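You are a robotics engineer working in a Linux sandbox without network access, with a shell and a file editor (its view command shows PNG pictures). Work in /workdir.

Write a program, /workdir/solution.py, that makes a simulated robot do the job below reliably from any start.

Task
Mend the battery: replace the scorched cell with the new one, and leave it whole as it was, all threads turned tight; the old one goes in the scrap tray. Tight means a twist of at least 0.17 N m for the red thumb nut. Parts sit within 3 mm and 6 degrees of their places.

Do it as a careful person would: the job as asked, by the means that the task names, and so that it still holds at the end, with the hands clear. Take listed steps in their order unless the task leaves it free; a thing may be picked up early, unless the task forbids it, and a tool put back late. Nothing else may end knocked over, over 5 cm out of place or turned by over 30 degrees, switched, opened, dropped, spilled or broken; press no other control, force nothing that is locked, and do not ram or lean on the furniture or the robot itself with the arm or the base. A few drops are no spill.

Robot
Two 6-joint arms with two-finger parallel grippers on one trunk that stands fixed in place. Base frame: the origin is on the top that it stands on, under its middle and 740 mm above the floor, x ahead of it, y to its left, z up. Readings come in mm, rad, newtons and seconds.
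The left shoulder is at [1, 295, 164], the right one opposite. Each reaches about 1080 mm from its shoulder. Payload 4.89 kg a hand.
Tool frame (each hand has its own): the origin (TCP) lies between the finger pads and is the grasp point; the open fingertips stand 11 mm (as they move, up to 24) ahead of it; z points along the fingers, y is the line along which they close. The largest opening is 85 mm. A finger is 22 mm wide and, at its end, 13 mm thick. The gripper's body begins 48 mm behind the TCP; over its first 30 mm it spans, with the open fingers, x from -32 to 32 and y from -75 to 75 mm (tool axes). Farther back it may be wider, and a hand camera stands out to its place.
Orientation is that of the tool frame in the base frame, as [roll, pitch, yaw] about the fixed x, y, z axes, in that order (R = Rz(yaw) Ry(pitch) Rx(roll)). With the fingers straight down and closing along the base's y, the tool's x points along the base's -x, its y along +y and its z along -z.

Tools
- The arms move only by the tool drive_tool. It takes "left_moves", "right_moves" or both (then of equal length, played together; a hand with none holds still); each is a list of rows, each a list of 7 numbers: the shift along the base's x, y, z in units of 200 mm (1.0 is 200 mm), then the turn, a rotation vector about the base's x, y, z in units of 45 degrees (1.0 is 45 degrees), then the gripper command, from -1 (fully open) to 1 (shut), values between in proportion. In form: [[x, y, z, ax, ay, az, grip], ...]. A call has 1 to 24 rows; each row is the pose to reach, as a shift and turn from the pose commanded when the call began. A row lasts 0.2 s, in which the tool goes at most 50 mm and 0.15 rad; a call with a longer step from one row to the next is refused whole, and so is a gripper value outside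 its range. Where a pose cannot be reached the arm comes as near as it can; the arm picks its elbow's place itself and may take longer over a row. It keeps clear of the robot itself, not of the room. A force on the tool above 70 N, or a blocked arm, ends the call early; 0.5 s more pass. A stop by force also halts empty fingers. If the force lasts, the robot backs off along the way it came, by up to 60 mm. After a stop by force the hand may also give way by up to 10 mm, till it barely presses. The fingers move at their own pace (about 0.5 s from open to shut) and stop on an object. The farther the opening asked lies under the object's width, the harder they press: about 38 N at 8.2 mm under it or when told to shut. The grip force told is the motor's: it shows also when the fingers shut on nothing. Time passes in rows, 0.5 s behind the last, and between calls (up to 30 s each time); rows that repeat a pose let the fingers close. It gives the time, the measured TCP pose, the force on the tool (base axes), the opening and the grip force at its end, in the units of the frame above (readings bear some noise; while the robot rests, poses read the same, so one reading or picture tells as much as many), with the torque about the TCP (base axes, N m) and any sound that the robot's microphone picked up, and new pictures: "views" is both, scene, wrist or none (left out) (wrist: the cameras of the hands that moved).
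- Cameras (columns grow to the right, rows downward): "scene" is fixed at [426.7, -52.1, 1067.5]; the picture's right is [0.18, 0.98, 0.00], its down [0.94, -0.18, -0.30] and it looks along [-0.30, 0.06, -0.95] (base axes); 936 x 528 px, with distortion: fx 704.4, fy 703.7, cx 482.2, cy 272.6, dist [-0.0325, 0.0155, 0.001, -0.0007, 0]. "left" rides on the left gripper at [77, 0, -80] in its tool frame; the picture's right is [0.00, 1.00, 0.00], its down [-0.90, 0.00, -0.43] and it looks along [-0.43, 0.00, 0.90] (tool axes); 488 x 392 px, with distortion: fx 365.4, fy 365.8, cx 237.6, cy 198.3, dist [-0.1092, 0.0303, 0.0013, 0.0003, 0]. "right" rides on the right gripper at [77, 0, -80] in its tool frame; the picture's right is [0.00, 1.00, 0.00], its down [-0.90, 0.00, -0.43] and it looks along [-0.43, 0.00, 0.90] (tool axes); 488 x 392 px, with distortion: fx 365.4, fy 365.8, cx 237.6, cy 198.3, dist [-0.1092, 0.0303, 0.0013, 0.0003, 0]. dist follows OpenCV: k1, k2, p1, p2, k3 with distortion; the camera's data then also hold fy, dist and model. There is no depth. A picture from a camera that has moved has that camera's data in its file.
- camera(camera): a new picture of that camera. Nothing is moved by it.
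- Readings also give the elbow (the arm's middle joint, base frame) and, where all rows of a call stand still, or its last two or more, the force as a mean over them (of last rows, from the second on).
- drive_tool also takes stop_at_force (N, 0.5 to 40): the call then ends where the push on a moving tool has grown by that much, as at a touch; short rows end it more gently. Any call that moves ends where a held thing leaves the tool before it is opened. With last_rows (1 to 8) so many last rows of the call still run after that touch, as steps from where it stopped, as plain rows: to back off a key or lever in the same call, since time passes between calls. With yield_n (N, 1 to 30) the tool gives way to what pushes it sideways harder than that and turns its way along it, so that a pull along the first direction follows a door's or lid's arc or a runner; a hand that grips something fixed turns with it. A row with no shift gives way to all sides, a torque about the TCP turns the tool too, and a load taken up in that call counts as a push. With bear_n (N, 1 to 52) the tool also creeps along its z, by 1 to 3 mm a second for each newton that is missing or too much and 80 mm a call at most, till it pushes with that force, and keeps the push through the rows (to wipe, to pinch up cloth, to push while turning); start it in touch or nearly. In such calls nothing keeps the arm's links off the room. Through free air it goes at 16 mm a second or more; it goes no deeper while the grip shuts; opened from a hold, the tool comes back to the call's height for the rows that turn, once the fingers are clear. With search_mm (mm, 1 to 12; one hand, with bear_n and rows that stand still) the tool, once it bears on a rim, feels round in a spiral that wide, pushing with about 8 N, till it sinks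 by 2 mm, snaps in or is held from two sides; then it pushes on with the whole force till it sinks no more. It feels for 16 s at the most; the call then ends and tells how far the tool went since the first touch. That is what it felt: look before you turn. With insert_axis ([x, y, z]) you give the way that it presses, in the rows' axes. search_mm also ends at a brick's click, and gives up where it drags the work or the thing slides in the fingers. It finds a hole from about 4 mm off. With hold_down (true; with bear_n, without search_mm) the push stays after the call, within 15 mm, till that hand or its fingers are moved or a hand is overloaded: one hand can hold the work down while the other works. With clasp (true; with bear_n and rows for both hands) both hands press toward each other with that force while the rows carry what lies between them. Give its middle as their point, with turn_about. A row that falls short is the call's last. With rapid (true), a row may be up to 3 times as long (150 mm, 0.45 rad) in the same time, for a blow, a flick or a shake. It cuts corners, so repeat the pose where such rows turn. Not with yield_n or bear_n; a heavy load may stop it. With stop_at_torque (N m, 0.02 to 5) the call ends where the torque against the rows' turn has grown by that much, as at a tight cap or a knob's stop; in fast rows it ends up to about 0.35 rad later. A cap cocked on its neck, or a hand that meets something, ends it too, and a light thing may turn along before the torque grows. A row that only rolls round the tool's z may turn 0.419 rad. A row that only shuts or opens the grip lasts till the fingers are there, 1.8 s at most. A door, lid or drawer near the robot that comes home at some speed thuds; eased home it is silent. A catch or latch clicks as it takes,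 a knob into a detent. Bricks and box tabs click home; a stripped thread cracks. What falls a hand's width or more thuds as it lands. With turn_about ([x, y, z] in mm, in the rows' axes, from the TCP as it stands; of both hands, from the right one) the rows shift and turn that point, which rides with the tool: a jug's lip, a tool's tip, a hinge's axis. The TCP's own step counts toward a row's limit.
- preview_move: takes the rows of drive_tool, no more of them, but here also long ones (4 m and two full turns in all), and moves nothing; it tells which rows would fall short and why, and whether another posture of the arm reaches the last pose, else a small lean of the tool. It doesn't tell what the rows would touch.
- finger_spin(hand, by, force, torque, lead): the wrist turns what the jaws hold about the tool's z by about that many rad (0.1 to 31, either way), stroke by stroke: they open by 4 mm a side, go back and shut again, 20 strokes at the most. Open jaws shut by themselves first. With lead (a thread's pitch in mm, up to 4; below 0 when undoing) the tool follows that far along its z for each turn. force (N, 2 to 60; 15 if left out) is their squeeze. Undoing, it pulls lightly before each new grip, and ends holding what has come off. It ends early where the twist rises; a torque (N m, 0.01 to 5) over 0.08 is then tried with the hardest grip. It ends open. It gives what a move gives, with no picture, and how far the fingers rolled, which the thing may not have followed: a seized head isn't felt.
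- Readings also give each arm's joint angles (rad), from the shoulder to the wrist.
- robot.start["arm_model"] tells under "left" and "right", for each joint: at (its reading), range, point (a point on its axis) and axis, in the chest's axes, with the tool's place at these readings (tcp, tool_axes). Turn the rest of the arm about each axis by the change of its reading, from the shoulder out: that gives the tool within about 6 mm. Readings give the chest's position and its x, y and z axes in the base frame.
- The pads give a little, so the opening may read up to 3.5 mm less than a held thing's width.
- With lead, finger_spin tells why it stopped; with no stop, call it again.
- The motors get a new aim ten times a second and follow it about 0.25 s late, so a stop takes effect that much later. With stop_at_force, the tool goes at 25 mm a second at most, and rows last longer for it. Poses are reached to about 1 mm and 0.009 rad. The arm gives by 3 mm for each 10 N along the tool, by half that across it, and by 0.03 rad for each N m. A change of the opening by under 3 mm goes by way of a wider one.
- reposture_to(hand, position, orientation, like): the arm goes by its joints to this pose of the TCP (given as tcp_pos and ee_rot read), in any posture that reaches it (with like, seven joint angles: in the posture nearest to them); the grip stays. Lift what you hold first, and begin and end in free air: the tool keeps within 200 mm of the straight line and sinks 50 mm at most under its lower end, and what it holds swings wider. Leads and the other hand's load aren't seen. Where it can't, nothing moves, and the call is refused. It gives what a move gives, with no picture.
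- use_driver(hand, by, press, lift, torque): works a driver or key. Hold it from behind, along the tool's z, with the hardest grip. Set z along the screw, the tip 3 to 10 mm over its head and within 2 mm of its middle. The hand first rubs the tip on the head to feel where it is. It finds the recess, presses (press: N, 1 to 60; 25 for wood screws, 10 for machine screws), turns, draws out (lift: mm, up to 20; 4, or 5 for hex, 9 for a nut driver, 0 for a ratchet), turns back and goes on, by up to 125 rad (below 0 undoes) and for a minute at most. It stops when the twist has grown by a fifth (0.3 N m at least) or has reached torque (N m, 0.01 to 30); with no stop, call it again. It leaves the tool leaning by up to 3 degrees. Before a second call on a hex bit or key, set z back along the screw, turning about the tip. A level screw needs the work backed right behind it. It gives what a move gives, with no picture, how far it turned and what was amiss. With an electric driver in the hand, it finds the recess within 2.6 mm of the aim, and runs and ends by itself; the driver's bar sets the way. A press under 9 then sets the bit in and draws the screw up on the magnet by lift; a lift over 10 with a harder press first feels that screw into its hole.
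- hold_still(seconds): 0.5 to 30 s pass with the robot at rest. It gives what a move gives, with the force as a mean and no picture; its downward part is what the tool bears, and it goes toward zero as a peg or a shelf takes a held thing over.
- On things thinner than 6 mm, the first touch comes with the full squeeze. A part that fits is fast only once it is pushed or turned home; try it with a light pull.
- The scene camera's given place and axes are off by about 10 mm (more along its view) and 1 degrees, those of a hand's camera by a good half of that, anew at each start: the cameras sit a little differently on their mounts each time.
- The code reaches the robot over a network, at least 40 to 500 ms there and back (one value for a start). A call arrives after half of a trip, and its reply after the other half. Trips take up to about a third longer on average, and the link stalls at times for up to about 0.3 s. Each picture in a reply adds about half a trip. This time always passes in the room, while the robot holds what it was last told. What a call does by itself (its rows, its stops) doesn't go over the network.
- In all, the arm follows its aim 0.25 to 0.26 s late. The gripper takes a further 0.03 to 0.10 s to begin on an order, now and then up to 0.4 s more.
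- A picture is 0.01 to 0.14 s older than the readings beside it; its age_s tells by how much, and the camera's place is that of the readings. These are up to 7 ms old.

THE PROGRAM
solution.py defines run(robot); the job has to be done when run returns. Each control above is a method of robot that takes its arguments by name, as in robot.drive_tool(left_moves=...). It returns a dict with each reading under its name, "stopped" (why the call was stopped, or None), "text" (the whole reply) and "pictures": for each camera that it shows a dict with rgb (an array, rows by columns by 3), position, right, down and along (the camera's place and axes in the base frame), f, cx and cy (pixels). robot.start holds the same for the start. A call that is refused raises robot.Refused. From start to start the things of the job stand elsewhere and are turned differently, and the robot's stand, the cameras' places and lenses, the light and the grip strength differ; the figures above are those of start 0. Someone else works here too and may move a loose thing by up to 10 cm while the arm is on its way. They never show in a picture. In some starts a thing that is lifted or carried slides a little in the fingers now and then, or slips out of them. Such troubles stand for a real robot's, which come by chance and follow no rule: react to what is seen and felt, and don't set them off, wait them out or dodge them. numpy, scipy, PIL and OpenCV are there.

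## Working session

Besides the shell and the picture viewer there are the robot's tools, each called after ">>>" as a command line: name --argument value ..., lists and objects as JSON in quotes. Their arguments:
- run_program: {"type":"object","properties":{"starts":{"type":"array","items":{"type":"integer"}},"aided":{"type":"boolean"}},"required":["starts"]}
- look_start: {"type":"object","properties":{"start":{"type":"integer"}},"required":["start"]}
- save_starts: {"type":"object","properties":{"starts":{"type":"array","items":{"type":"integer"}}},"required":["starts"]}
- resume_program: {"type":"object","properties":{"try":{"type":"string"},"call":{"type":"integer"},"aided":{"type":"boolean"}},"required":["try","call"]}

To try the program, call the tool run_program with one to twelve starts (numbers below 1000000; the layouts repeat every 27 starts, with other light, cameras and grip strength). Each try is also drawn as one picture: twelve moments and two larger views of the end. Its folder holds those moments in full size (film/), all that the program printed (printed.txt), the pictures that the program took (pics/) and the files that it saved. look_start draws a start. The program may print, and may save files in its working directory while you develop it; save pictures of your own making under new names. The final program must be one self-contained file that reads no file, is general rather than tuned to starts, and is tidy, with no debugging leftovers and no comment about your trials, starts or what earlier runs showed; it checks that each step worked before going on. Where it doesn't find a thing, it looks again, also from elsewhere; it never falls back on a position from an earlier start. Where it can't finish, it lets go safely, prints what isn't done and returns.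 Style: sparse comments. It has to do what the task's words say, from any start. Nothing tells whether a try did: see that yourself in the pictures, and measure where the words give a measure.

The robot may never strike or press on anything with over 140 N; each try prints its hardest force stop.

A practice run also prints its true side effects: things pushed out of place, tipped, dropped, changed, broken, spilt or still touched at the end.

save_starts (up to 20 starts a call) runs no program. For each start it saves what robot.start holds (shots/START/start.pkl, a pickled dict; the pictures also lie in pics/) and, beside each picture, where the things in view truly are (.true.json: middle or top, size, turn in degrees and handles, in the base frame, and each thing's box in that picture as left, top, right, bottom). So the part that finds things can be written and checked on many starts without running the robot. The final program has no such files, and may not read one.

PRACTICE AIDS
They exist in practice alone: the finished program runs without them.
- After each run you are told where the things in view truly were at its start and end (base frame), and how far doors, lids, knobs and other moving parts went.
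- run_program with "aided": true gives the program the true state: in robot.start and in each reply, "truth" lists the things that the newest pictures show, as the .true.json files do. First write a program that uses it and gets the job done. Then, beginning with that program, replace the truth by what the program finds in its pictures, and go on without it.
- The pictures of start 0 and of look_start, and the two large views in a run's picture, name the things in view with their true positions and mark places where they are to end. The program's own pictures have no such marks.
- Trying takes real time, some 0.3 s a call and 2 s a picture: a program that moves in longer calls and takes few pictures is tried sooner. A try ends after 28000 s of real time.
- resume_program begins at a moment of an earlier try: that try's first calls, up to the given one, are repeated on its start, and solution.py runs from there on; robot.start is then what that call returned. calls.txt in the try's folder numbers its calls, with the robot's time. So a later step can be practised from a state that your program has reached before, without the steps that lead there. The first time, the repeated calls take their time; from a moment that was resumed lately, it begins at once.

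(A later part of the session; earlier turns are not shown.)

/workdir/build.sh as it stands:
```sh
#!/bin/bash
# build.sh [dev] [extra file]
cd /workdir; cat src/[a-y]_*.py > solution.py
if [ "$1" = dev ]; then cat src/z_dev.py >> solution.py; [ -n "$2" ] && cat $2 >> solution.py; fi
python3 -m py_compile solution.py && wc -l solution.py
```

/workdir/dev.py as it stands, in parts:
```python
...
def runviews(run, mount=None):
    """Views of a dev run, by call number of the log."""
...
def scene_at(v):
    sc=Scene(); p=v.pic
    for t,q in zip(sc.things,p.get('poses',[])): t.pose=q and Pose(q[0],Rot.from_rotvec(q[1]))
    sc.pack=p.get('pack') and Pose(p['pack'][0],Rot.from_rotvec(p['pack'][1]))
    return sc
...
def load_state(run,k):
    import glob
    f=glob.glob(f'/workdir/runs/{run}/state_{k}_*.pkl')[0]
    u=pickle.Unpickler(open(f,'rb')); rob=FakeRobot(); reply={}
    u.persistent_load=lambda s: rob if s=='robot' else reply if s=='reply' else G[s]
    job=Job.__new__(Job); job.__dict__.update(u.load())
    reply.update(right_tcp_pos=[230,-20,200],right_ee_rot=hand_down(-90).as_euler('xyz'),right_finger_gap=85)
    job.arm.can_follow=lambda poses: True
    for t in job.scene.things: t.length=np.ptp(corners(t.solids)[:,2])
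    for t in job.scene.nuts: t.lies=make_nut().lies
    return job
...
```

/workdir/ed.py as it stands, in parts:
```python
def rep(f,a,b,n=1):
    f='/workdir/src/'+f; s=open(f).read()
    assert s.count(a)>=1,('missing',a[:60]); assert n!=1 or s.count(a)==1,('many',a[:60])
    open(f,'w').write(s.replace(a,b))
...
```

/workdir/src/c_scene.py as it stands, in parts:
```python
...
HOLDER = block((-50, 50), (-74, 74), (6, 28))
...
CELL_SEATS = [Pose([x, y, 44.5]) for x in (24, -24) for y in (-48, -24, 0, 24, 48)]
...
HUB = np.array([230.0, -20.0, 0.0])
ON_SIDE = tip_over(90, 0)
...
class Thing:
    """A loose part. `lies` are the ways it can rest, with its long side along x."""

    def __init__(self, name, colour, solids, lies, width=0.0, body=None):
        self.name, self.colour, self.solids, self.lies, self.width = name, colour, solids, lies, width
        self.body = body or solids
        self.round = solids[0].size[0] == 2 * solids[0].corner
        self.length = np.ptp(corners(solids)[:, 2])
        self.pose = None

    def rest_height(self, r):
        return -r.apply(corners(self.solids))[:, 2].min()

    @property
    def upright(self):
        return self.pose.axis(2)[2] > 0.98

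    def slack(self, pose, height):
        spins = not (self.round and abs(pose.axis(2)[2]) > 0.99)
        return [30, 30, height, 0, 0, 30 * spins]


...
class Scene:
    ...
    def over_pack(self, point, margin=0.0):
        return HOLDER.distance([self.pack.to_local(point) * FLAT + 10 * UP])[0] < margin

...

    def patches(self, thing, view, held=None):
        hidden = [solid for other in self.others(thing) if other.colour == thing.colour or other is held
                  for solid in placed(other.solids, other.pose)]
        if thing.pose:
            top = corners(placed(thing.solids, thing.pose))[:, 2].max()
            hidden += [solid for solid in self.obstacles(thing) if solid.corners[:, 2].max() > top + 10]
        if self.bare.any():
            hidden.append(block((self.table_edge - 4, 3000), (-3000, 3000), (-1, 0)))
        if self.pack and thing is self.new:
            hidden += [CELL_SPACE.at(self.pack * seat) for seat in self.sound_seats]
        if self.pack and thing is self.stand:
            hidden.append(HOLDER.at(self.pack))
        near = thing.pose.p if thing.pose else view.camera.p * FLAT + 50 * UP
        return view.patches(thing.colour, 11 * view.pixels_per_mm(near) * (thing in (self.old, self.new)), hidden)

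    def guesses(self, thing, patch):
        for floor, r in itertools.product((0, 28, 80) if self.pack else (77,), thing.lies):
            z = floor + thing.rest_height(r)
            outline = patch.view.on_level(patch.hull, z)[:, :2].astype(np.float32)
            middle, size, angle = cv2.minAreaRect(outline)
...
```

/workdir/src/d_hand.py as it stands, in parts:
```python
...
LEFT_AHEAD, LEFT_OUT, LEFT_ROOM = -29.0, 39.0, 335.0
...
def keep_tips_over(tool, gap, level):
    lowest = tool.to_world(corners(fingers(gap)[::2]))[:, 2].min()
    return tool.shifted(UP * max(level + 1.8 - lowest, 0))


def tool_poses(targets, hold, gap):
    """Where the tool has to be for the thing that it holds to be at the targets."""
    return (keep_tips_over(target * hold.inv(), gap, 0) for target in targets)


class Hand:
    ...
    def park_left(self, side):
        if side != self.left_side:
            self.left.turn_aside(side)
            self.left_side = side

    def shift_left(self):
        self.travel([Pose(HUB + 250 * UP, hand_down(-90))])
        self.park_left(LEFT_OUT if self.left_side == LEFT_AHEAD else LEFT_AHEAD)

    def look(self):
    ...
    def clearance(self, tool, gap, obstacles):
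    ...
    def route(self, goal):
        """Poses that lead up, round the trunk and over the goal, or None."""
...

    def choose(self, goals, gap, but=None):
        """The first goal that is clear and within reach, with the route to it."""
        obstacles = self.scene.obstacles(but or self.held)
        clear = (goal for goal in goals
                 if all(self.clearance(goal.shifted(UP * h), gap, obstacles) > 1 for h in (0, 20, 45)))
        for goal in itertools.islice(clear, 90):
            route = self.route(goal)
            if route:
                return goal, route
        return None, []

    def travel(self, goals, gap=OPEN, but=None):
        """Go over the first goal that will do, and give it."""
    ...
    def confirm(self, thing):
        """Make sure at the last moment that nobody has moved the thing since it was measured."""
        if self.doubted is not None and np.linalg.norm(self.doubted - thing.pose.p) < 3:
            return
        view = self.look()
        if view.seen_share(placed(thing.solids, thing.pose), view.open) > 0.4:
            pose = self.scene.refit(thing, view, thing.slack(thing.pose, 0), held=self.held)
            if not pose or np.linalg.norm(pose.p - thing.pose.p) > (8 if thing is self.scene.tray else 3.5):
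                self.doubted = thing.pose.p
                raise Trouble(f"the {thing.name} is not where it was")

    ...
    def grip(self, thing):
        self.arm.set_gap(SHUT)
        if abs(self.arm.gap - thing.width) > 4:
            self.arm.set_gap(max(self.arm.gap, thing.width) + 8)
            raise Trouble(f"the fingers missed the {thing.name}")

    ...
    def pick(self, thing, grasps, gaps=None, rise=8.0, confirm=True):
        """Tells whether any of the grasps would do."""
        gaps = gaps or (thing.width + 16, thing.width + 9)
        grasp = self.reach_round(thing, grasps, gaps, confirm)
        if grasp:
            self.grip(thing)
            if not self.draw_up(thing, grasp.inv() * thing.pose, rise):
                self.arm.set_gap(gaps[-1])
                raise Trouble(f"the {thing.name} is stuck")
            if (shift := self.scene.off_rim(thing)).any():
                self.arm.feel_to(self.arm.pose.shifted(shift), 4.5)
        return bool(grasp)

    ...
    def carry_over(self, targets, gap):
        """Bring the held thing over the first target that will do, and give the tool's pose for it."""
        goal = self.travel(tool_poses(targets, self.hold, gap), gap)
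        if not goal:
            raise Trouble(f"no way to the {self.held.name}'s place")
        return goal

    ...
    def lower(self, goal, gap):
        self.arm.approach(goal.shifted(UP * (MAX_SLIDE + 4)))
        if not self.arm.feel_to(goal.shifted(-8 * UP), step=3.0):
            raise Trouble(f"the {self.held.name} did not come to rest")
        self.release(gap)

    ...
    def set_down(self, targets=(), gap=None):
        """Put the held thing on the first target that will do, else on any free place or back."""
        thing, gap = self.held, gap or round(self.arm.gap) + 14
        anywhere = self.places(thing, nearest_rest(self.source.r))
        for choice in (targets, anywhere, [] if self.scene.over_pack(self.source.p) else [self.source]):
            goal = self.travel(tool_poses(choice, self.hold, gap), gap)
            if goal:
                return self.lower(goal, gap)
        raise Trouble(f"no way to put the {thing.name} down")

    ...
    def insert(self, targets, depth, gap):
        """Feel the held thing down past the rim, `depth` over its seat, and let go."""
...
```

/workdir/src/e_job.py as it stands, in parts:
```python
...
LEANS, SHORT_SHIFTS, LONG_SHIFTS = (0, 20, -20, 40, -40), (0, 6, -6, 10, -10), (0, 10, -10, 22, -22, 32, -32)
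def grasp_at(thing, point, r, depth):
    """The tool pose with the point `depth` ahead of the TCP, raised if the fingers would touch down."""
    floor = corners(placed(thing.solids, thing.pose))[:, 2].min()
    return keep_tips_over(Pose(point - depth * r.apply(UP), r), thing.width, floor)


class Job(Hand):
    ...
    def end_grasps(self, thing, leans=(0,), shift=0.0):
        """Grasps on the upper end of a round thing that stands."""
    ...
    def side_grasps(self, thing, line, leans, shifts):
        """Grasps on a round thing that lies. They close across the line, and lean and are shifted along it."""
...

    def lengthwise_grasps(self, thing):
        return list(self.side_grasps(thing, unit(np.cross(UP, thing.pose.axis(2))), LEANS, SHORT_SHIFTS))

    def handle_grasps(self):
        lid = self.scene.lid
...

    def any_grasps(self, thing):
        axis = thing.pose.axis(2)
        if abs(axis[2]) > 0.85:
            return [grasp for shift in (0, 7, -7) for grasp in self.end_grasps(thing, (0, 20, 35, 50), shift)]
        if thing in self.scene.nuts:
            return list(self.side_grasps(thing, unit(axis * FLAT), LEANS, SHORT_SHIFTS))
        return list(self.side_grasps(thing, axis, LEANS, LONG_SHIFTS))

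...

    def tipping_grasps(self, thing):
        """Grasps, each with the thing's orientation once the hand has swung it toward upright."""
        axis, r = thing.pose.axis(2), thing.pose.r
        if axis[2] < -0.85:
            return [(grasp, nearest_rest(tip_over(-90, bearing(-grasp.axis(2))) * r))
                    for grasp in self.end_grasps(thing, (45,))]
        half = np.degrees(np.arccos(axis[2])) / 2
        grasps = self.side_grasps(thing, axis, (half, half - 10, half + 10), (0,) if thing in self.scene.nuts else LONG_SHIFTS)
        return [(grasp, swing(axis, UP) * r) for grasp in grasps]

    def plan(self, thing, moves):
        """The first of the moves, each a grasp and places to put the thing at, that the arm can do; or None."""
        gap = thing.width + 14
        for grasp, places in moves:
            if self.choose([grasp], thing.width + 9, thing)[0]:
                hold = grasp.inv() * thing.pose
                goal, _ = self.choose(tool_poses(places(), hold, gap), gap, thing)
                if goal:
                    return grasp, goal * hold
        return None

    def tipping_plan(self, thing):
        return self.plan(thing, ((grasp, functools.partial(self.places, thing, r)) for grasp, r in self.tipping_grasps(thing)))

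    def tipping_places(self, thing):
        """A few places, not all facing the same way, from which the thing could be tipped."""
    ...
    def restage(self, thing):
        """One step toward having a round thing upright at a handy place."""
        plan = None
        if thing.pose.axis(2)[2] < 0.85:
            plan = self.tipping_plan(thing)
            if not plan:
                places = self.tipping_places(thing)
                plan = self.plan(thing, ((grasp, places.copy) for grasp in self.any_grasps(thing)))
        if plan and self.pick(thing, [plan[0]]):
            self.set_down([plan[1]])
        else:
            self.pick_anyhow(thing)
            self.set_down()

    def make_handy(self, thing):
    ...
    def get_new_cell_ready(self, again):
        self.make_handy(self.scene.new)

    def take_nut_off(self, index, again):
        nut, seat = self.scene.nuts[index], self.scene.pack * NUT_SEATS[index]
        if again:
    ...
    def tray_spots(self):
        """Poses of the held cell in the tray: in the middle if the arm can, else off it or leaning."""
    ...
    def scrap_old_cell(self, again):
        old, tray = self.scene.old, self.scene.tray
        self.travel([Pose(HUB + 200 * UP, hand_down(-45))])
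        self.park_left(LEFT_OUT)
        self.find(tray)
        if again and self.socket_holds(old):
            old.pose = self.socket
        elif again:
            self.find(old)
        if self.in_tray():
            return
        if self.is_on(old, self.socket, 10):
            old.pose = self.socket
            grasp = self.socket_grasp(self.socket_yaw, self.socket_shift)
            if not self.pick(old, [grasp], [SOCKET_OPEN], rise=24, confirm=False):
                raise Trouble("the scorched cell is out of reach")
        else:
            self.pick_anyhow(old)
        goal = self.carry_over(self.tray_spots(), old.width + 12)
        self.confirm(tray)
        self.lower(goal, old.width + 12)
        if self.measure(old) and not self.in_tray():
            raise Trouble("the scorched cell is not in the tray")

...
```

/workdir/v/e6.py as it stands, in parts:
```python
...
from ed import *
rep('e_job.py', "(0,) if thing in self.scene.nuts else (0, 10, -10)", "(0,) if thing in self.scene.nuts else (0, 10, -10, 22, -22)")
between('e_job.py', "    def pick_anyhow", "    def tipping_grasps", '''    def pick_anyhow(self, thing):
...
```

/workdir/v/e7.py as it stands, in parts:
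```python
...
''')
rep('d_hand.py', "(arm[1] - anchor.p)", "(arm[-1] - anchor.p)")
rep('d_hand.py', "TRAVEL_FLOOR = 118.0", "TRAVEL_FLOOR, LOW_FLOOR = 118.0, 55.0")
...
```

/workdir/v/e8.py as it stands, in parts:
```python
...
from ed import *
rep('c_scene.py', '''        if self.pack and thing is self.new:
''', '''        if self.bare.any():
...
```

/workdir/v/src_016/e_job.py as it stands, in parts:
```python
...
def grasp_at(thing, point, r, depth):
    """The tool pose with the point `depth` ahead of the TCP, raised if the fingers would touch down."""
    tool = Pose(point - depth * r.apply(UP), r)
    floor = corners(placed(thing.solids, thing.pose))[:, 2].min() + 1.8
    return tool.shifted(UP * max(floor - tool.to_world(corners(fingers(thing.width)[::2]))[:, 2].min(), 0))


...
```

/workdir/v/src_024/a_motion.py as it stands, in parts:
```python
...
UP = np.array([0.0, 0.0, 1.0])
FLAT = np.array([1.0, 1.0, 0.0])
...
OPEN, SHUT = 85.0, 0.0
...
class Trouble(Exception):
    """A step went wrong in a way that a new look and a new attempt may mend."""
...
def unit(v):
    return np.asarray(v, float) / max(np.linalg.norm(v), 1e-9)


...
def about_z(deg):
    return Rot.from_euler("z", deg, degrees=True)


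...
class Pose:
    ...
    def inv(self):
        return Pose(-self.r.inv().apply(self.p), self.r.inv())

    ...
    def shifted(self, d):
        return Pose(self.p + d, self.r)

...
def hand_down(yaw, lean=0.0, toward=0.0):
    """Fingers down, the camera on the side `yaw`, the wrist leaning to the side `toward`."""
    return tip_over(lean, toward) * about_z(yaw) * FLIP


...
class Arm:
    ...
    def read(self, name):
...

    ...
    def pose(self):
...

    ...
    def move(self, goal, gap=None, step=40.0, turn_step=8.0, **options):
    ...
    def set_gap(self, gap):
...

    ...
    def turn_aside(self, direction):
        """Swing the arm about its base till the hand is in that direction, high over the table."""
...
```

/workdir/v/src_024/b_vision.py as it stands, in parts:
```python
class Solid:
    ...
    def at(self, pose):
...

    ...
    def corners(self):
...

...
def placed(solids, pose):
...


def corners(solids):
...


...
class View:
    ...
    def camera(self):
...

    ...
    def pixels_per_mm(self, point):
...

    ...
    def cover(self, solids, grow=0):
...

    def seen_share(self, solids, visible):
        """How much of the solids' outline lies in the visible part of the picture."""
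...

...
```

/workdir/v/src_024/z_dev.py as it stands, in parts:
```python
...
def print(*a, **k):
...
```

```bash
cd /workdir; for s in 29 34 45; do echo == $s; grep -n -E "#####|locate|draw_clear" runs/025_start$s/log.txt | sed -e 's/  */ /g' -e "s/, (\[1[23][0-9].0, -\?[0-9.]*, 92.0\], 9[01].0, 0)//" | cut -c1-140 | grep -v "Done: lay\|tray" | sed -n 3,60p; done
```

```text
== 29
57: 63.3 > locate ('new cell', True, '[154.2 53.2 9. ] z[-0.03 1. 0. ] yaw 0', 'TRUE', [([154.0, 53.0, 9.0], 1.0, 90)])
58: 63.3 ##### NO lengthwise grasp
65: 70.9 > locate ('new cell', True, '[154.1 53. 9. ] z[-0.03 1. 0. ] yaw 135', 'TRUE', [([154.0, 53.0, 9.0], 1.0, 90)])
94: 119.5 > locate ('new cell', True, '[211. 45.6 9. ] z[1. 0.03 0. ] yaw 22', 'TRUE', [([211.0, 45.0, 9.0], -88.0, 90)])
95: 119.5 ##### Done: free.
101: 126.5 > locate ('new cell', True, '[211. 45.4 9. ] z[1. 0.03 0. ] yaw 22', 'TRUE', [([211.0, 45.0, 9.0], -88.0, 90)])
122: 167.0 ##### PUT new cell [189.6 -94.7 16.2]
123: 167.0 ##### Done: by pack.
131: 178.5 > locate ('new cell', True, '[188.9 -95.2 15. ] z[-0. -1. -0.] yaw 90', 'TRUE', [([189.0, -95.0, 15.0], 180.0, 90)])
148: 206.6 ##### Trouble: the new cell is not where it was.
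157: 221.1 > locate ('new cell', True, '[188.9 -95.4 15. ] z[-0.01 -1. -0. ] yaw 135', 'TRUE', [([189.0, -95.0, 15.0], 180.0, 90)])
191: 286.2 > locate ('new cell', True, '[209.4 45.8 9.1] z[-1. -0. -0.] yaw 0', 'TRUE', [([209.0, 46.0, 9.0], 90.0, 90)])
216: 328.4 > locate ('new cell', True, '[209.5 45.5 9. ] z[-1. -0. -0.] yaw 18', 'TRUE', [([210.0, 45.0, 9.0], 90.0, 90)])
239: 378.1 > locate ('new cell', True, '[261.2 36. 9. ] z[-1. -0. -0.] yaw 25', 'TRUE', [([261.0, 36.0, 9.0], 90.0, 90)])
265: 428.2 > locate ('new cell', True, '[195.5 45.1 32.5] z[ 0. -0. 1.] yaw -180', 'TRUE', [([195.0, 45.0, 33.0], 103.0, 0)])
266: 428.2 ##### Done: handy.
303: 571.7 ##### Done: take the first nut off.
311: 582.0 > locate ('nut', True, '[235.6 14.3 11. ] z[0. 0. 1.] yaw 0', 'TRUE', [([235.0, 14.0, 8.0], 74.0, 0)])
336: 633.6 > locate ('nut', True, '[236. 14.7 12. ] z[ 0.7 -0.71 0. ] yaw 45', 'TRUE', [([234.0, 17.0, 13.0], -136.0, 90)])
355: 667.4 ##### ACROSS ok
356: 667.4 ##### Done: across.
364: 678.3 > locate ('nut', True, '[239.7 20.4 12. ] z[ 0.71 -0.7 0. ] yaw 0', 'TRUE', [([238.0, 23.0, 13.0], 43.0, 90)])
371: 686.3 > locate ('nut', True, '[239.7 21. 12. ] z[ 0.69 -0.72 0. ] yaw -18', 'TRUE', [([238.0, 23.0, 13.0], 43.0, 90)])
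393: 725.9 ##### ENDS True
394: 725.9 ##### Done: ends.
402: 737.4 > locate ('nut', True, '[239.1 14.3 12. ] z[ 0.69 -0.73 -0. ] yaw 44', 'TRUE', [([237.0, 16.0, 13.0], 44.0, 90)])
409: 745.6 > locate ('nut', True, '[239.1 14. 12. ] z[ 0.69 -0.72 0. ] yaw 44', 'TRUE', [([237.0, 16.0, 13.0], 44.0, 90)])
426: 776.6 ##### PUT nut [192.5 -95.8 17.7]
427: 776.6 ##### Done: by pack.
435: 788.3 > locate ('nut', True, '[192.7 -99.1 18. ] z[ 0.03 -1. 0. ] yaw 2', 'TRUE', [([193.0, -96.0, 18.0], 0.0, 90)])
444: 809.1 ##### Trouble: the nut is not where it was.
453: 823.6 > locate ('nut', True, '[192.8 -99.2 18. ] z[-0.01 -1. 0. ] yaw -0', 'TRUE', [([193.0, -96.0, 18.0], 0.0, 90)])
475: 877.3 > locate ('nut', True, '[236.9 7.1 12. ] z[ 0.02 -1. 0. ] yaw 1', 'TRUE', [([237.0, 10.0, 13.0], 0.0, 90)])
503: 927.2 > locate ('nut', True, '[238.5 8.2 12. ] z[ 0.03 -1. -0. ] yaw 2', 'TRUE', [([238.0, 11.0, 13.0], 0.0, 90)])
534: 986.6 > locate ('nut', True, '[230.4 17.1 12. ] z[1. 0.07 0. ] yaw 23', 'TRUE', [([227.0, 17.0, 13.0], 91.0, 90)])
564:1044.4 > locate ('nut', True, '[236.6 13.8 11. ] z[0. 0. 1.] yaw 0', 'TRUE', [([236.0, 14.0, 8.0], -106.0, 0)])
565:1044.4 ##### Done: handy.
== 34
57: 63.5 > locate ('new cell', True, '[ 238.6 -108.3 9. ] z[ 1. -0.07 -0. ] yaw -156', 'TRUE', [([238.0, -108.0, 9.0], 86.0, 90)])
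58: 63.5 ##### NO lengthwise grasp
65: 70.6 > locate ('new cell', True, '[ 238.5 -108.3 9. ] z[ 1. -0.07 -0. ] yaw -164', 'TRUE', [([238.0, -108.0, 9.0], 86.0, 90)])
94: 116.3 > locate ('new cell', True, '[ 255.8 -175. 9. ] z[0.55 0.83 0. ] yaw 76', 'TRUE', [([255.0, -175.0, 9.0], 146.0, 90)])
95: 116.3 ##### Done: free.
101: 123.5 > locate ('new cell', True, '[ 255.7 -175.1 9. ] z[0.55 0.83 0. ] yaw 72', 'TRUE', [([255.0, -175.0, 9.0], 146.0, 90)])
118: 161.2 ##### PUT new cell [190.6 -94.3 15.2]
119: 161.2 ##### Done: by pack.
127: 172.3 > locate ('new cell', True, '[191.4 -94.5 15.1] z[-0. -1. 0.] yaw -170', 'TRUE', [([190.0, -94.0, 15.0], 0.0, 90)])
153: 212.2 ##### Trouble: the new cell is not where it was.
162: 226.3 > locate ('new cell', True, '[191.4 -94.8 15. ] z[-0. -1. 0.] yaw -170', 'TRUE', [([190.0, -94.0, 15.0], 0.0, 90)])
202: 297.0 > locate ('new cell', True, '[155.1 70.8 9.1] z[-0.01 -1. 0. ] yaw -167', 'TRUE', [([155.0, 71.0, 9.0], -1.0, 90)])
225: 339.6 > locate ('new cell', True, '[155.6 69.3 9.1] z[-0.01 -1. 0. ] yaw -171', 'TRUE', [([155.0, 69.0, 9.0], -1.0, 90)])
272: 415.2 > locate ('new cell', True, '[149.9 65. 9. ] z[-0.69 0.72 0. ] yaw 158', 'TRUE', [([150.0, 65.0, 9.0], -136.0, 90)])
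298: 466.2 > locate ('new cell', True, '[145.8 70.2 32.5] z[0. 0. 1.] yaw 60', 'TRUE', [([145.0, 70.0, 33.0], -156.0, 0)])
299: 466.2 ##### Done: handy.
333: 606.5 ##### Done: take the first nut off.
341: 616.4 > locate ('nut', True, '[ 235. -144.8 11. ] z[0. 0. 1.] yaw 0', 'TRUE', [([235.0, -145.0, 8.0], 58.0, 0)])
366: 664.4 > locate ('nut', True, '[ 230.5 -141.1 12. ] z[ 1. -0.03 0. ] yaw 18', 'TRUE', [([228.0, -141.0, 13.0], 90.0, 90)])
386: 699.7 ##### ACROSS ok
387: 699.7 ##### Done: across.
395: 710.7 > locate ('nut', True, '[ 230.8 -146.7 12. ] z[1. 0.06 0. ] yaw 94', 'TRUE', [([228.0, -147.0, 13.0], 90.0, 90)])
402: 719.4 > locate ('nut', True, '[ 230.9 -146.8 12. ] z[1. 0.07 0. ] yaw -86', 'TRUE', [([228.0, -147.0, 13.0], 90.0, 90)])
403: 719.4 ##### ENDS False
404: 719.4 ##### Done: ends.
410: 727.6 > locate ('nut', True, '[ 230.9 -146.8 12. ] z[1. 0.07 0. ] yaw 94', 'TRUE', [([228.0, -147.0, 13.0], 90.0, 90)])
417: 736.4 > locate ('nut', True, '[ 231. -146.9 12. ] z[1. 0.09 0. ] yaw 25', 'TRUE', [([228.0, -147.0, 13.0], 90.0, 90)])
435: 771.2 ##### PUT nut [194.1 -95. 17.9]
436: 771.2 ##### Done: by pack.
444: 780.8 > locate ('nut', True, '[199.4 -91.6 18. ] z[ 0.02 1. -0. ] yaw -1', 'TRUE', [([199.0, -95.0, 19.0], -1.0, 90)])
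477: 838.6 > locate ('nut', True, '[ 236.7 -136.1 12. ] z[0.02 1. 0. ] yaw -1', 'TRUE', [([236.0, -139.0, 12.0], -1.0, 90)])
513: 887.7 > locate ('nut', True, '[ 234.6 -136.7 12. ] z[ 0.01 1. -0. ] yaw -1', 'TRUE', [([234.0, -140.0, 12.0], -1.0, 90)])
536: 931.6 > locate ('nut', True, '[ 234.5 -137.1 12. ] z[0.03 1. 0. ] yaw -2', 'TRUE', [([234.0, -140.0, 12.0], -1.0, 90)])
537: 931.6 ##### Trouble: the nut was out of reach.
543: 940.2 > locate ('nut', True, '[ 234.5 -137.1 12. ] z[0.02 1. 0. ] yaw -1', 'TRUE', [([234.0, -140.0, 12.0], -1.0, 90)])
576: 995.3 > locate ('nut', True, '[ 235.5 -137.3 12. ] z[0.02 1. 0. ] yaw -1', 'TRUE', [([235.0, -141.0, 12.0], -1.0, 90)])
602:1043.0 > locate ('nut', True, '[ 234.5 -135.9 12. ] z[0. 1. 0.] yaw -0', 'TRUE', [([234.0, -139.0, 12.0], -1.0, 90)])
628:1090.5 > locate ('nut', True, '[ 234.9 -137.2 12. ] z[0.01 1. 0. ] yaw -0', 'TRUE', [([235.0, -140.0, 12.0], 0.0, 90)])
629:1090.5 ##### Trouble: the nut was out of reach.
635:1099.2 > locate ('nut', True, '[ 234.9 -137.5 12. ] z[0.02 1. 0. ] yaw -1', 'TRUE', [([235.0, -140.0, 12.0], 0.0, 90)])
665:1157.9 > locate ('nut', True, '[ 235.2 -136.8 12. ] z[ 0.02 1. -0. ] yaw -1', 'TRUE', [([235.0, -140.0, 12.0], -1.0, 90)])
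688:1202.3 > locate ('nut', True, '[ 235.4 -136.7 12. ] z[ 0.01 1. -0. ] yaw -1', 'TRUE', [([235.0, -140.0, 12.0], -1.0, 90)])
712:1247.7 > locate ('nut', True, '[ 234.5 -137.1 12. ] z[0.01 1. 0. ] yaw -1', 'TRUE', [([234.0, -140.0, 12.0], -1.0, 90)])
713:1247.7 ##### Trouble: the nut was out of reach.
719:1255.8 > locate ('nut', True, '[ 234.5 -137.4 12. ] z[0.02 1. 0. ] yaw -1', 'TRUE', [([234.0, -140.0, 12.0], -1.0, 90)])
== 45
57: 53.5 > locate ('new cell', True, '[175.3 153.1 9. ] z[-0.04 1. 0. ] yaw 135', 'TRUE', [([175.0, 153.0, 9.0], 2.0, 90)])
58: 53.5 ##### NO lengthwise grasp
65: 59.0 > locate ('new cell', True, '[175.1 153. 9. ] z[-0.04 1. 0. ] yaw 45', 'TRUE', [([175.0, 153.0, 9.0], 2.0, 90)])
91: 99.2 > locate ('new cell', True, '[ 199.3 -139.2 9. ] z[-0.53 0.85 0. ] yaw 32', 'TRUE', [([199.0, -140.0, 9.0], 32.0, 90)])
92: 99.2 ##### Done: free.
98: 104.6 > locate ('new cell', True, '[ 199.2 -139.2 9. ] z[-0.53 0.85 0. ] yaw 0', 'TRUE', [([199.0, -140.0, 9.0], 32.0, 90)])
118: 140.8 ##### PUT new cell [189.5 4.8 15.9]
119: 140.8 ##### Done: by pack.
127: 148.6 > locate ('new cell', True, '[189.9 4.9 15. ] z[ 0. -1. -0.] yaw 108', 'TRUE', [([190.0, 5.0, 15.0], -180.0, 90)])
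144: 173.1 ##### Trouble: the new cell is not where it was.
153: 184.8 > locate ('new cell', True, '[189.9 5.1 15. ] z[ 0.01 -1. -0. ] yaw 90', 'TRUE', [([190.0, 5.0, 15.0], -180.0, 90)])
187: 238.8 > locate ('new cell', True, '[ 210.4 -145.7 9. ] z[ 0. -1. -0.] yaw 90', 'TRUE', [([210.0, -146.0, 9.0], -180.0, 90)])
210: 275.6 > locate ('new cell', True, '[ 210.5 -145.3 9. ] z[ 0.01 -1. 0. ] yaw 45', 'TRUE', [([210.0, -145.0, 9.0], -180.0, 90)])
243: 324.9 > locate ('new cell', True, '[ 200.3 -140.5 9.1] z[ 0.72 -0.7 -0. ] yaw 127', 'TRUE', [([200.0, -140.0, 9.0], -135.0, 90)])
278: 376.0 > locate ('new cell', True, '[ 165.4 -120. 32.5] z[0. 0. 1.] yaw 89', 'TRUE', [([165.0, -120.0, 33.0], 51.0, 0)])
279: 376.0 ##### Done: handy.
311: 508.4 ##### Done: take the first nut off.
319: 516.3 > locate ('nut', True, '[ 209.9 -139.8 11. ] z[0. 0. 1.] yaw 0', 'TRUE', [([210.0, -140.0, 8.0], 59.0, 0)])
344: 560.6 > locate ('nut', True, '[ 212.8 -109.1 12. ] z[ 0.51 -0.86 0. ] yaw -18', 'TRUE', [([211.0, -107.0, 13.0], 29.0, 90)])
365: 592.8 ##### ACROSS ok
366: 592.8 ##### Done: across.
374: 601.4 > locate ('nut', True, '[ 209.5 -110. 12. ] z[ 0.51 -0.86 0. ] yaw 0', 'TRUE', [([208.0, -107.0, 13.0], 30.0, 90)])
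381: 607.8 > locate ('nut', True, '[ 209.4 -110.1 12. ] z[ 0.51 -0.86 -0. ] yaw 30', 'TRUE', [([208.0, -107.0, 13.0], 30.0, 90)])
399: 637.0 ##### ENDS True
400: 637.0 ##### Done: ends.
408: 645.7 > locate ('nut', True, '[ 212.4 -112.5 12. ] z[ 0.54 -0.84 0. ] yaw 0', 'TRUE', [([211.0, -110.0, 13.0], 31.0, 90)])
415: 652.5 > locate ('nut', True, '[ 212.4 -112.4 12. ] z[ 0.54 -0.84 0. ] yaw -45', 'TRUE', [([211.0, -110.0, 13.0], 31.0, 90)])
431: 680.2 ##### PUT nut [ 205. -114.7 10.8]
432: 680.2 ##### Done: by pack.
440: 688.1 > locate ('nut', True, '[ 207.2 -116.4 12. ] z[ 0.91 -0.42 0. ] yaw 65', 'TRUE', [([205.0, -115.0, 12.0], 64.0, 90)])
467: 737.6 > locate ('nut', True, '[ 205.2 -109.1 11. ] z[0. 0. 1.] yaw 0', 'TRUE', [([205.0, -109.0, 8.0], -39.0, 0)])
468: 737.6 ##### Done: handy.
```

```bash
cd /workdir && python3 - <<'E'
from ed import rep
rep('c_scene.py','''        self.length = np.ptp(corners(solids)[:, 2])
''','')
rep('c_scene.py','''    @property
    def upright(self):''','''    def span(self, tool):
        """How wide it is between the fingers of the tool."""
        by_ends = abs(tool.axis(1) @ self.pose.axis(2)) > 0.7
        return float(np.ptp(corners(self.solids)[:, 2])) if by_ends else self.width

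    @property
    def upright(self):''')
rep('d_hand.py','''        if side != self.left_side:
            self.left.turn_aside(side)
            self.left_side = side

    def shift_left(self):
        self.travel([Pose(HUB + 250 * UP, hand_down(-90))])
''','''        if side != self.left_side:
            if self.left_side is not None:
                self.travel([Pose(HUB + 250 * UP, hand_down(-90))])
            self.left.turn_aside(side)
            self.left_side = side

    def shift_left(self):
''')
rep('d_hand.py','''    def choose(self, goals, gap, but=None):
        """The first goal that is clear and within reach, with the route to it."""
        obstacles = self.scene.obstacles(but or self.held)
        clear = (goal for goal in goals
                 if all(self.clearance(goal.shifted(UP * h), gap, obstacles) > 1 for h in (0, 20, 45)))
        for goal in itertools.islice(clear, 90):
''','''    def is_clear(self, goal, gap, obstacles):
        return all(self.clearance(goal.shifted(UP * h), gap, obstacles) > 1 for h in (0, 20, 45))

    def choose(self, goals, gap, but=None):
        """The first goal that is clear and within reach, with the route to it."""
        obstacles = self.scene.obstacles(but or self.held)
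        for goal in itertools.islice((goal for goal in goals if self.is_clear(goal, gap, obstacles)), 90):
''')
rep('d_hand.py','''        self.arm.set_gap(SHUT)
        if abs(self.arm.gap - thing.width) > 4:
            self.arm.set_gap(max(self.arm.gap, thing.width) + 8)
''','''        width = thing.span(self.arm.pose)
        self.arm.set_gap(SHUT)
        if abs(self.arm.gap - width) > 4:
            self.arm.set_gap(max(self.arm.gap, width) + 8)
''')
rep('d_hand.py','''        gaps = gaps or (thing.width + 16, thing.width + 9)
''','''        gaps = gaps or [thing.span(grasp) + room for grasp in grasps[:1] for room in (16, 9)]
''')
rep('e_job.py','''    return keep_tips_over(Pose(point - depth * r.apply(UP), r), thing.width, floor)''',
'''    tool = Pose(point - depth * r.apply(UP), r)
    return keep_tips_over(tool, thing.span(tool), floor)''')
rep('e_job.py','''    def lengthwise_grasps(self, thing):
        return list(self.side_grasps(thing, unit(np.cross(UP, thing.pose.axis(2))), LEANS, SHORT_SHIFTS))

''','')
s=open('src/e_job.py').read()
a=s.index('    def any_grasps(self, thing):'); b=s.index('    def tipping_grasps(self, thing):')
s=s[:a]+'''    def kinds_of_grasps(self, thing):
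        """Lists of grasps on a round thing however it rests: across it, then by its two ends."""
        axis = thing.pose.axis(2)
        if abs(axis[2]) > 0.85:
            yield [grasp for shift in (0, 7, -7) for grasp in self.end_grasps(thing, (0, 20, 35, 50), shift)]
        elif thing in self.scene.nuts:
            yield list(self.side_grasps(thing, unit(axis * FLAT), LEANS, SHORT_SHIFTS))
        else:
            yield list(self.side_grasps(thing, axis, LEANS, LONG_SHIFTS))
        if abs(axis[2]) < 0.25:
            yield list(self.side_grasps(thing, unit(np.cross(UP, axis)), LEANS, SHORT_SHIFTS))

    def pick_anyhow(self, thing):
        for remedy in (self.shift_left, functools.partial(self.draw_clear, thing)):
            if any(self.pick(thing, grasps) for grasps in self.kinds_of_grasps(thing)):
                return
            remedy()
        raise Trouble(f"the {thing.name} was out of reach")

'''+s[b:]
a=s.index('    def plan(self, thing, moves):'); b=s.index('    def tipping_plan(self, thing):')
s=s[:a]+'''    def plan(self, thing, moves):
        """The first of the moves, each a grasp and places to put the thing at, that the arm can do; or None."""
        obstacles = self.scene.obstacles(thing)
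        clear = (move for move in moves if self.is_clear(move[0], thing.span(move[0]) + 9, obstacles))
        for grasp, places in itertools.islice(clear, 40):
            if self.route(grasp):
                hold, gap = grasp.inv() * thing.pose, thing.span(grasp) + 14
                goal, _ = self.choose(tool_poses(places(), hold, gap), gap, thing)
                if goal:
                    return grasp, goal * hold
        return None

'''+s[b:]
open('src/e_job.py','w').write(s)
rep('e_job.py','''            if not plan:
                places = self.tipping_places(thing)
                plan = self.plan(thing, ((grasp, places.copy) for grasp in self.any_grasps(thing)))
''','''            if not plan and (places := self.tipping_places(thing)):
                for grasps in self.kinds_of_grasps(thing):
                    plan = plan or self.plan(thing, ((grasp, places.copy) for grasp in grasps))
''')
rep('e_job.py','''        self.make_handy(self.scene.new)

''','''        self.make_handy(self.scene.new)
        self.park_left(LEFT_OUT)

''')
rep('e_job.py','''        self.travel([Pose(HUB + 200 * UP, hand_down(-45))])
''','')
rep('e_job.py','''        self.lower(goal, old.width + 12)''','''        self.lower(goal, gap)''')
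rep('e_job.py','''        goal = self.carry_over(self.tray_spots(), old.width + 12)''','''        gap = round(self.arm.gap) + 12
        goal = self.carry_over(self.tray_spots(), gap)''')
E
grep -n "any_grasps\|\.length\|lengthwise" src/*.py; grep -n "def restage" -A32 src/e_job.py
```

```text
112:    def restage(self, thing):
113-        """One step toward having a round thing upright at a handy place."""
114-        plan = None
115-        if thing.pose.axis(2)[2] < 0.85:
116-            plan = self.tipping_plan(thing)
117-            if not plan and (places := self.tipping_places(thing)):
118-                for grasps in self.kinds_of_grasps(thing):
119-                    plan = plan or self.plan(thing, ((grasp, places.copy) for grasp in grasps))
120-        if plan and self.pick(thing, [plan[0]]):
121-            self.set_down([plan[1]])
122-        else:
123-            self.pick_anyhow(thing)
124-            self.set_down()
125-
126-    def make_handy(self, thing):
127-        for _ in range(5):
128-            self.find(thing)
129-            near_left = np.linalg.norm(thing.pose.p - self.left.base) < LEFT_ROOM
130-            if thing.upright and not near_left and self.choose(
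131-                    self.end_grasps(thing, shift=self.socket_shift), thing.width + 9, thing)[0]:
132-                return
133-            self.restage(thing)
134-        raise Trouble(f"the {thing.name} could not be stood upright")
135-
136-    def take_upright(self, thing, shift=0.0):
137-        self.make_handy(thing)
138-        if not self.pick(thing, list(self.end_grasps(thing, shift=shift))):
139-            raise Trouble(f"the {thing.name} is out of reach")
140-
141-    def strokes(self, direction, grip, rise):
142-        """Twice: open, roll back, grip and turn. The stroke is short, to keep off the lid's handle."""
143-        pose, steps = self.arm.pose, []
144-        for _ in range(2):
```

```bash
cd /workdir && python3 - <<'E'
from ed import rep
rep('c_scene.py','''    def patches(self, thing, view, held=None):
        hidden = [''','''    def hiding(self, thing, held):
        """What may stand before the thing in a picture, or be taken for it."""
        hidden = [''')
rep('c_scene.py','''            hidden.append(HOLDER.at(self.pack))
        near = thing.pose.p if thing.pose else view.camera.p * FLAT + 50 * UP
        return view.patches(thing.colour, 11 * view.pixels_per_mm(near) * (thing in (self.old, self.new)), hidden)
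''','''            hidden.append(HOLDER.at(self.pack))
        return hidden

    def patches(self, thing, view, held=None):
        near = thing.pose.p if thing.pose else view.camera.p * FLAT + 50 * UP
        bridge = 11 * view.pixels_per_mm(near) * (thing in (self.old, self.new))
        return view.patches(thing.colour, bridge, self.hiding(thing, held))
''')
rep('d_hand.py','''        if view.seen_share(placed(thing.solids, thing.pose), view.open) > 0.4:
''','''        visible = view.open & ~view.cover(self.scene.hiding(thing, self.held))
        if view.seen_share(placed(thing.solids, thing.pose), visible) > 0.4:
''')
s=open('dev.py').read().replace("    for t in job.scene.things: t.length=np.ptp(corners(t.solids)[:,2])\n","")
open('dev.py','w').write(s)
E
cat > v/t1.py <<'E'
import sys; sys.path.insert(0,'/workdir')
from dev import *
job=load_state('025_start34',14); nut=job.scene.nuts[0]
nut.pose=Pose([234.5,-137,12],about_z(90)*ON_SIDE)
t=time.time(); print('tip',job.tipping_plan(nut)); pl=job.tipping_places(nut); print([(p.p,p.axis(2)) for p in pl])
for g in job.kinds_of_grasps(nut):
    r=job.plan(nut,((x,pl.copy) for x in g)); print(len(g), r and (r[0].p,r[0].axis(1),r[1].p,r[1].axis(2)))
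print(time.time()-t)
# confirm views of earlier runs: share with and without the hiding mask
import re
for run in ['023_start10%d'%i for i in (0,1,2,3,5,6,7,8,9)]:
    eye,V=runviews(run); lines=open(f'runs/{run}/log.txt').read().split('\n'); out=[]
    for a,b in zip(lines,lines[1:]):
        if '> refit' in b:
            v=V[int(a.split()[1])]; sc=scene_at(v); name=re.search(r"refit \('([a-z ]+)'",b).group(1)
            was=np.array(re.search(r"'was', '\[([^\]]+)\]",b).group(1).split(),float)
            th=min((t for t in sc.things if t.name==name and t.pose),key=lambda t:np.linalg.norm(t.pose.p-was))
            if sc.lid.pose and not sc.over_pack(sc.lid.pose.p): sc.sound_seats=[s for s in CELL_SEATS if s is not CELL_SEATS[4]]
            so=placed(th.solids,th.pose)
            out.append('%s %.1f/%.1f'%(name[:3],v.seen_share(so,v.open),v.seen_share(so,v.open&~v.cover(sc.hiding(th,None)))))
    print(run,*out)
E
timeout 550 python3 v/t1.py
```

```text
tip None
[(array([ 235., -145.,   12.]), array([0.71, 0.71, 0.  ])), (array([ 230., -145.,   12.]), array([ 1., -0.,  0.])), (array([ 235., -145.,   12.]), array([ 0.71, -0.71,  0.  ])), (array([ 270., -140.,   12.]), array([0., 1., 0.]))]
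60 None
60 (array([ 234.5 , -137.  ,   26.18]), array([-0., -1.,  0.]), array([ 235., -145.,   12.]), array([0.71, 0.71, 0.  ]))
5.016122341156006
023_start100 new 1.0/1.0 nut 1.0/1.0 nut 1.0/1.0 lid 0.8/0.8 scr 1.0/1.0 new 1.0/1.0 lid 0.8/0.8 nut 1.0/1.0 nut 1.0/1.0
023_start101 new 1.0/1.0 nut 1.0/1.0 nut 1.0/1.0 lid 0.8/0.8 scr 0.9/0.9 new 1.0/1.0 lid 0.8/0.8 nut 1.0/1.0 nut 1.0/0.9
023_start102 nut 0.9/0.9 nut 0.9/0.9 lid 0.8/0.8 scr 0.9/0.9 new 1.0/1.0 lid 0.8/0.8 nut 1.0/1.0 nut 1.0/1.0
023_start103 nut 1.0/1.0 nut 1.0/1.0 lid 0.8/0.8 scr 1.0/1.0 new 1.0/1.0 lid 0.8/0.8 nut 1.0/1.0 nut 1.0/1.0
023_start105 new 1.0/1.0 nut 1.0/1.0 nut 1.0/1.0 lid 0.8/0.8 scr 1.0/1.0 new 1.0/1.0 lid 0.8/0.8 nut 1.0/1.0 nut 1.0/1.0
023_start106 nut 1.0/1.0 nut 1.0/1.0 lid 0.8/0.8 scr 0.9/0.9 new 1.0/1.0 lid 0.8/0.8 nut 1.0/1.0 nut 1.0/1.0
023_start107 nut 1.0/1.0 nut 1.0/1.0 lid 0.8/0.8 scr 1.0/1.0 new 1.0/1.0 lid 0.8/0.8 nut 1.0/1.0 nut 1.0/1.0
023_start108 new 1.0/1.0 nut 1.0/1.0 nut 1.0/1.0 lid 0.9/0.9 scr 1.0/1.0 new 1.0/1.0 lid 0.9/0.9 nut 1.0/1.0 nut 1.0/1.0
023_start109 nut 1.0/1.0 nut 1.0/1.0 lid 0.8/0.8 scr 0.9/0.9 new 1.0/1.0 lid 0.8/0.8 nut 1.0/1.0 nut 1.0/1.0
```

```bash
cd /workdir && ./build.sh dev
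```

```text
1693 solution.py
```

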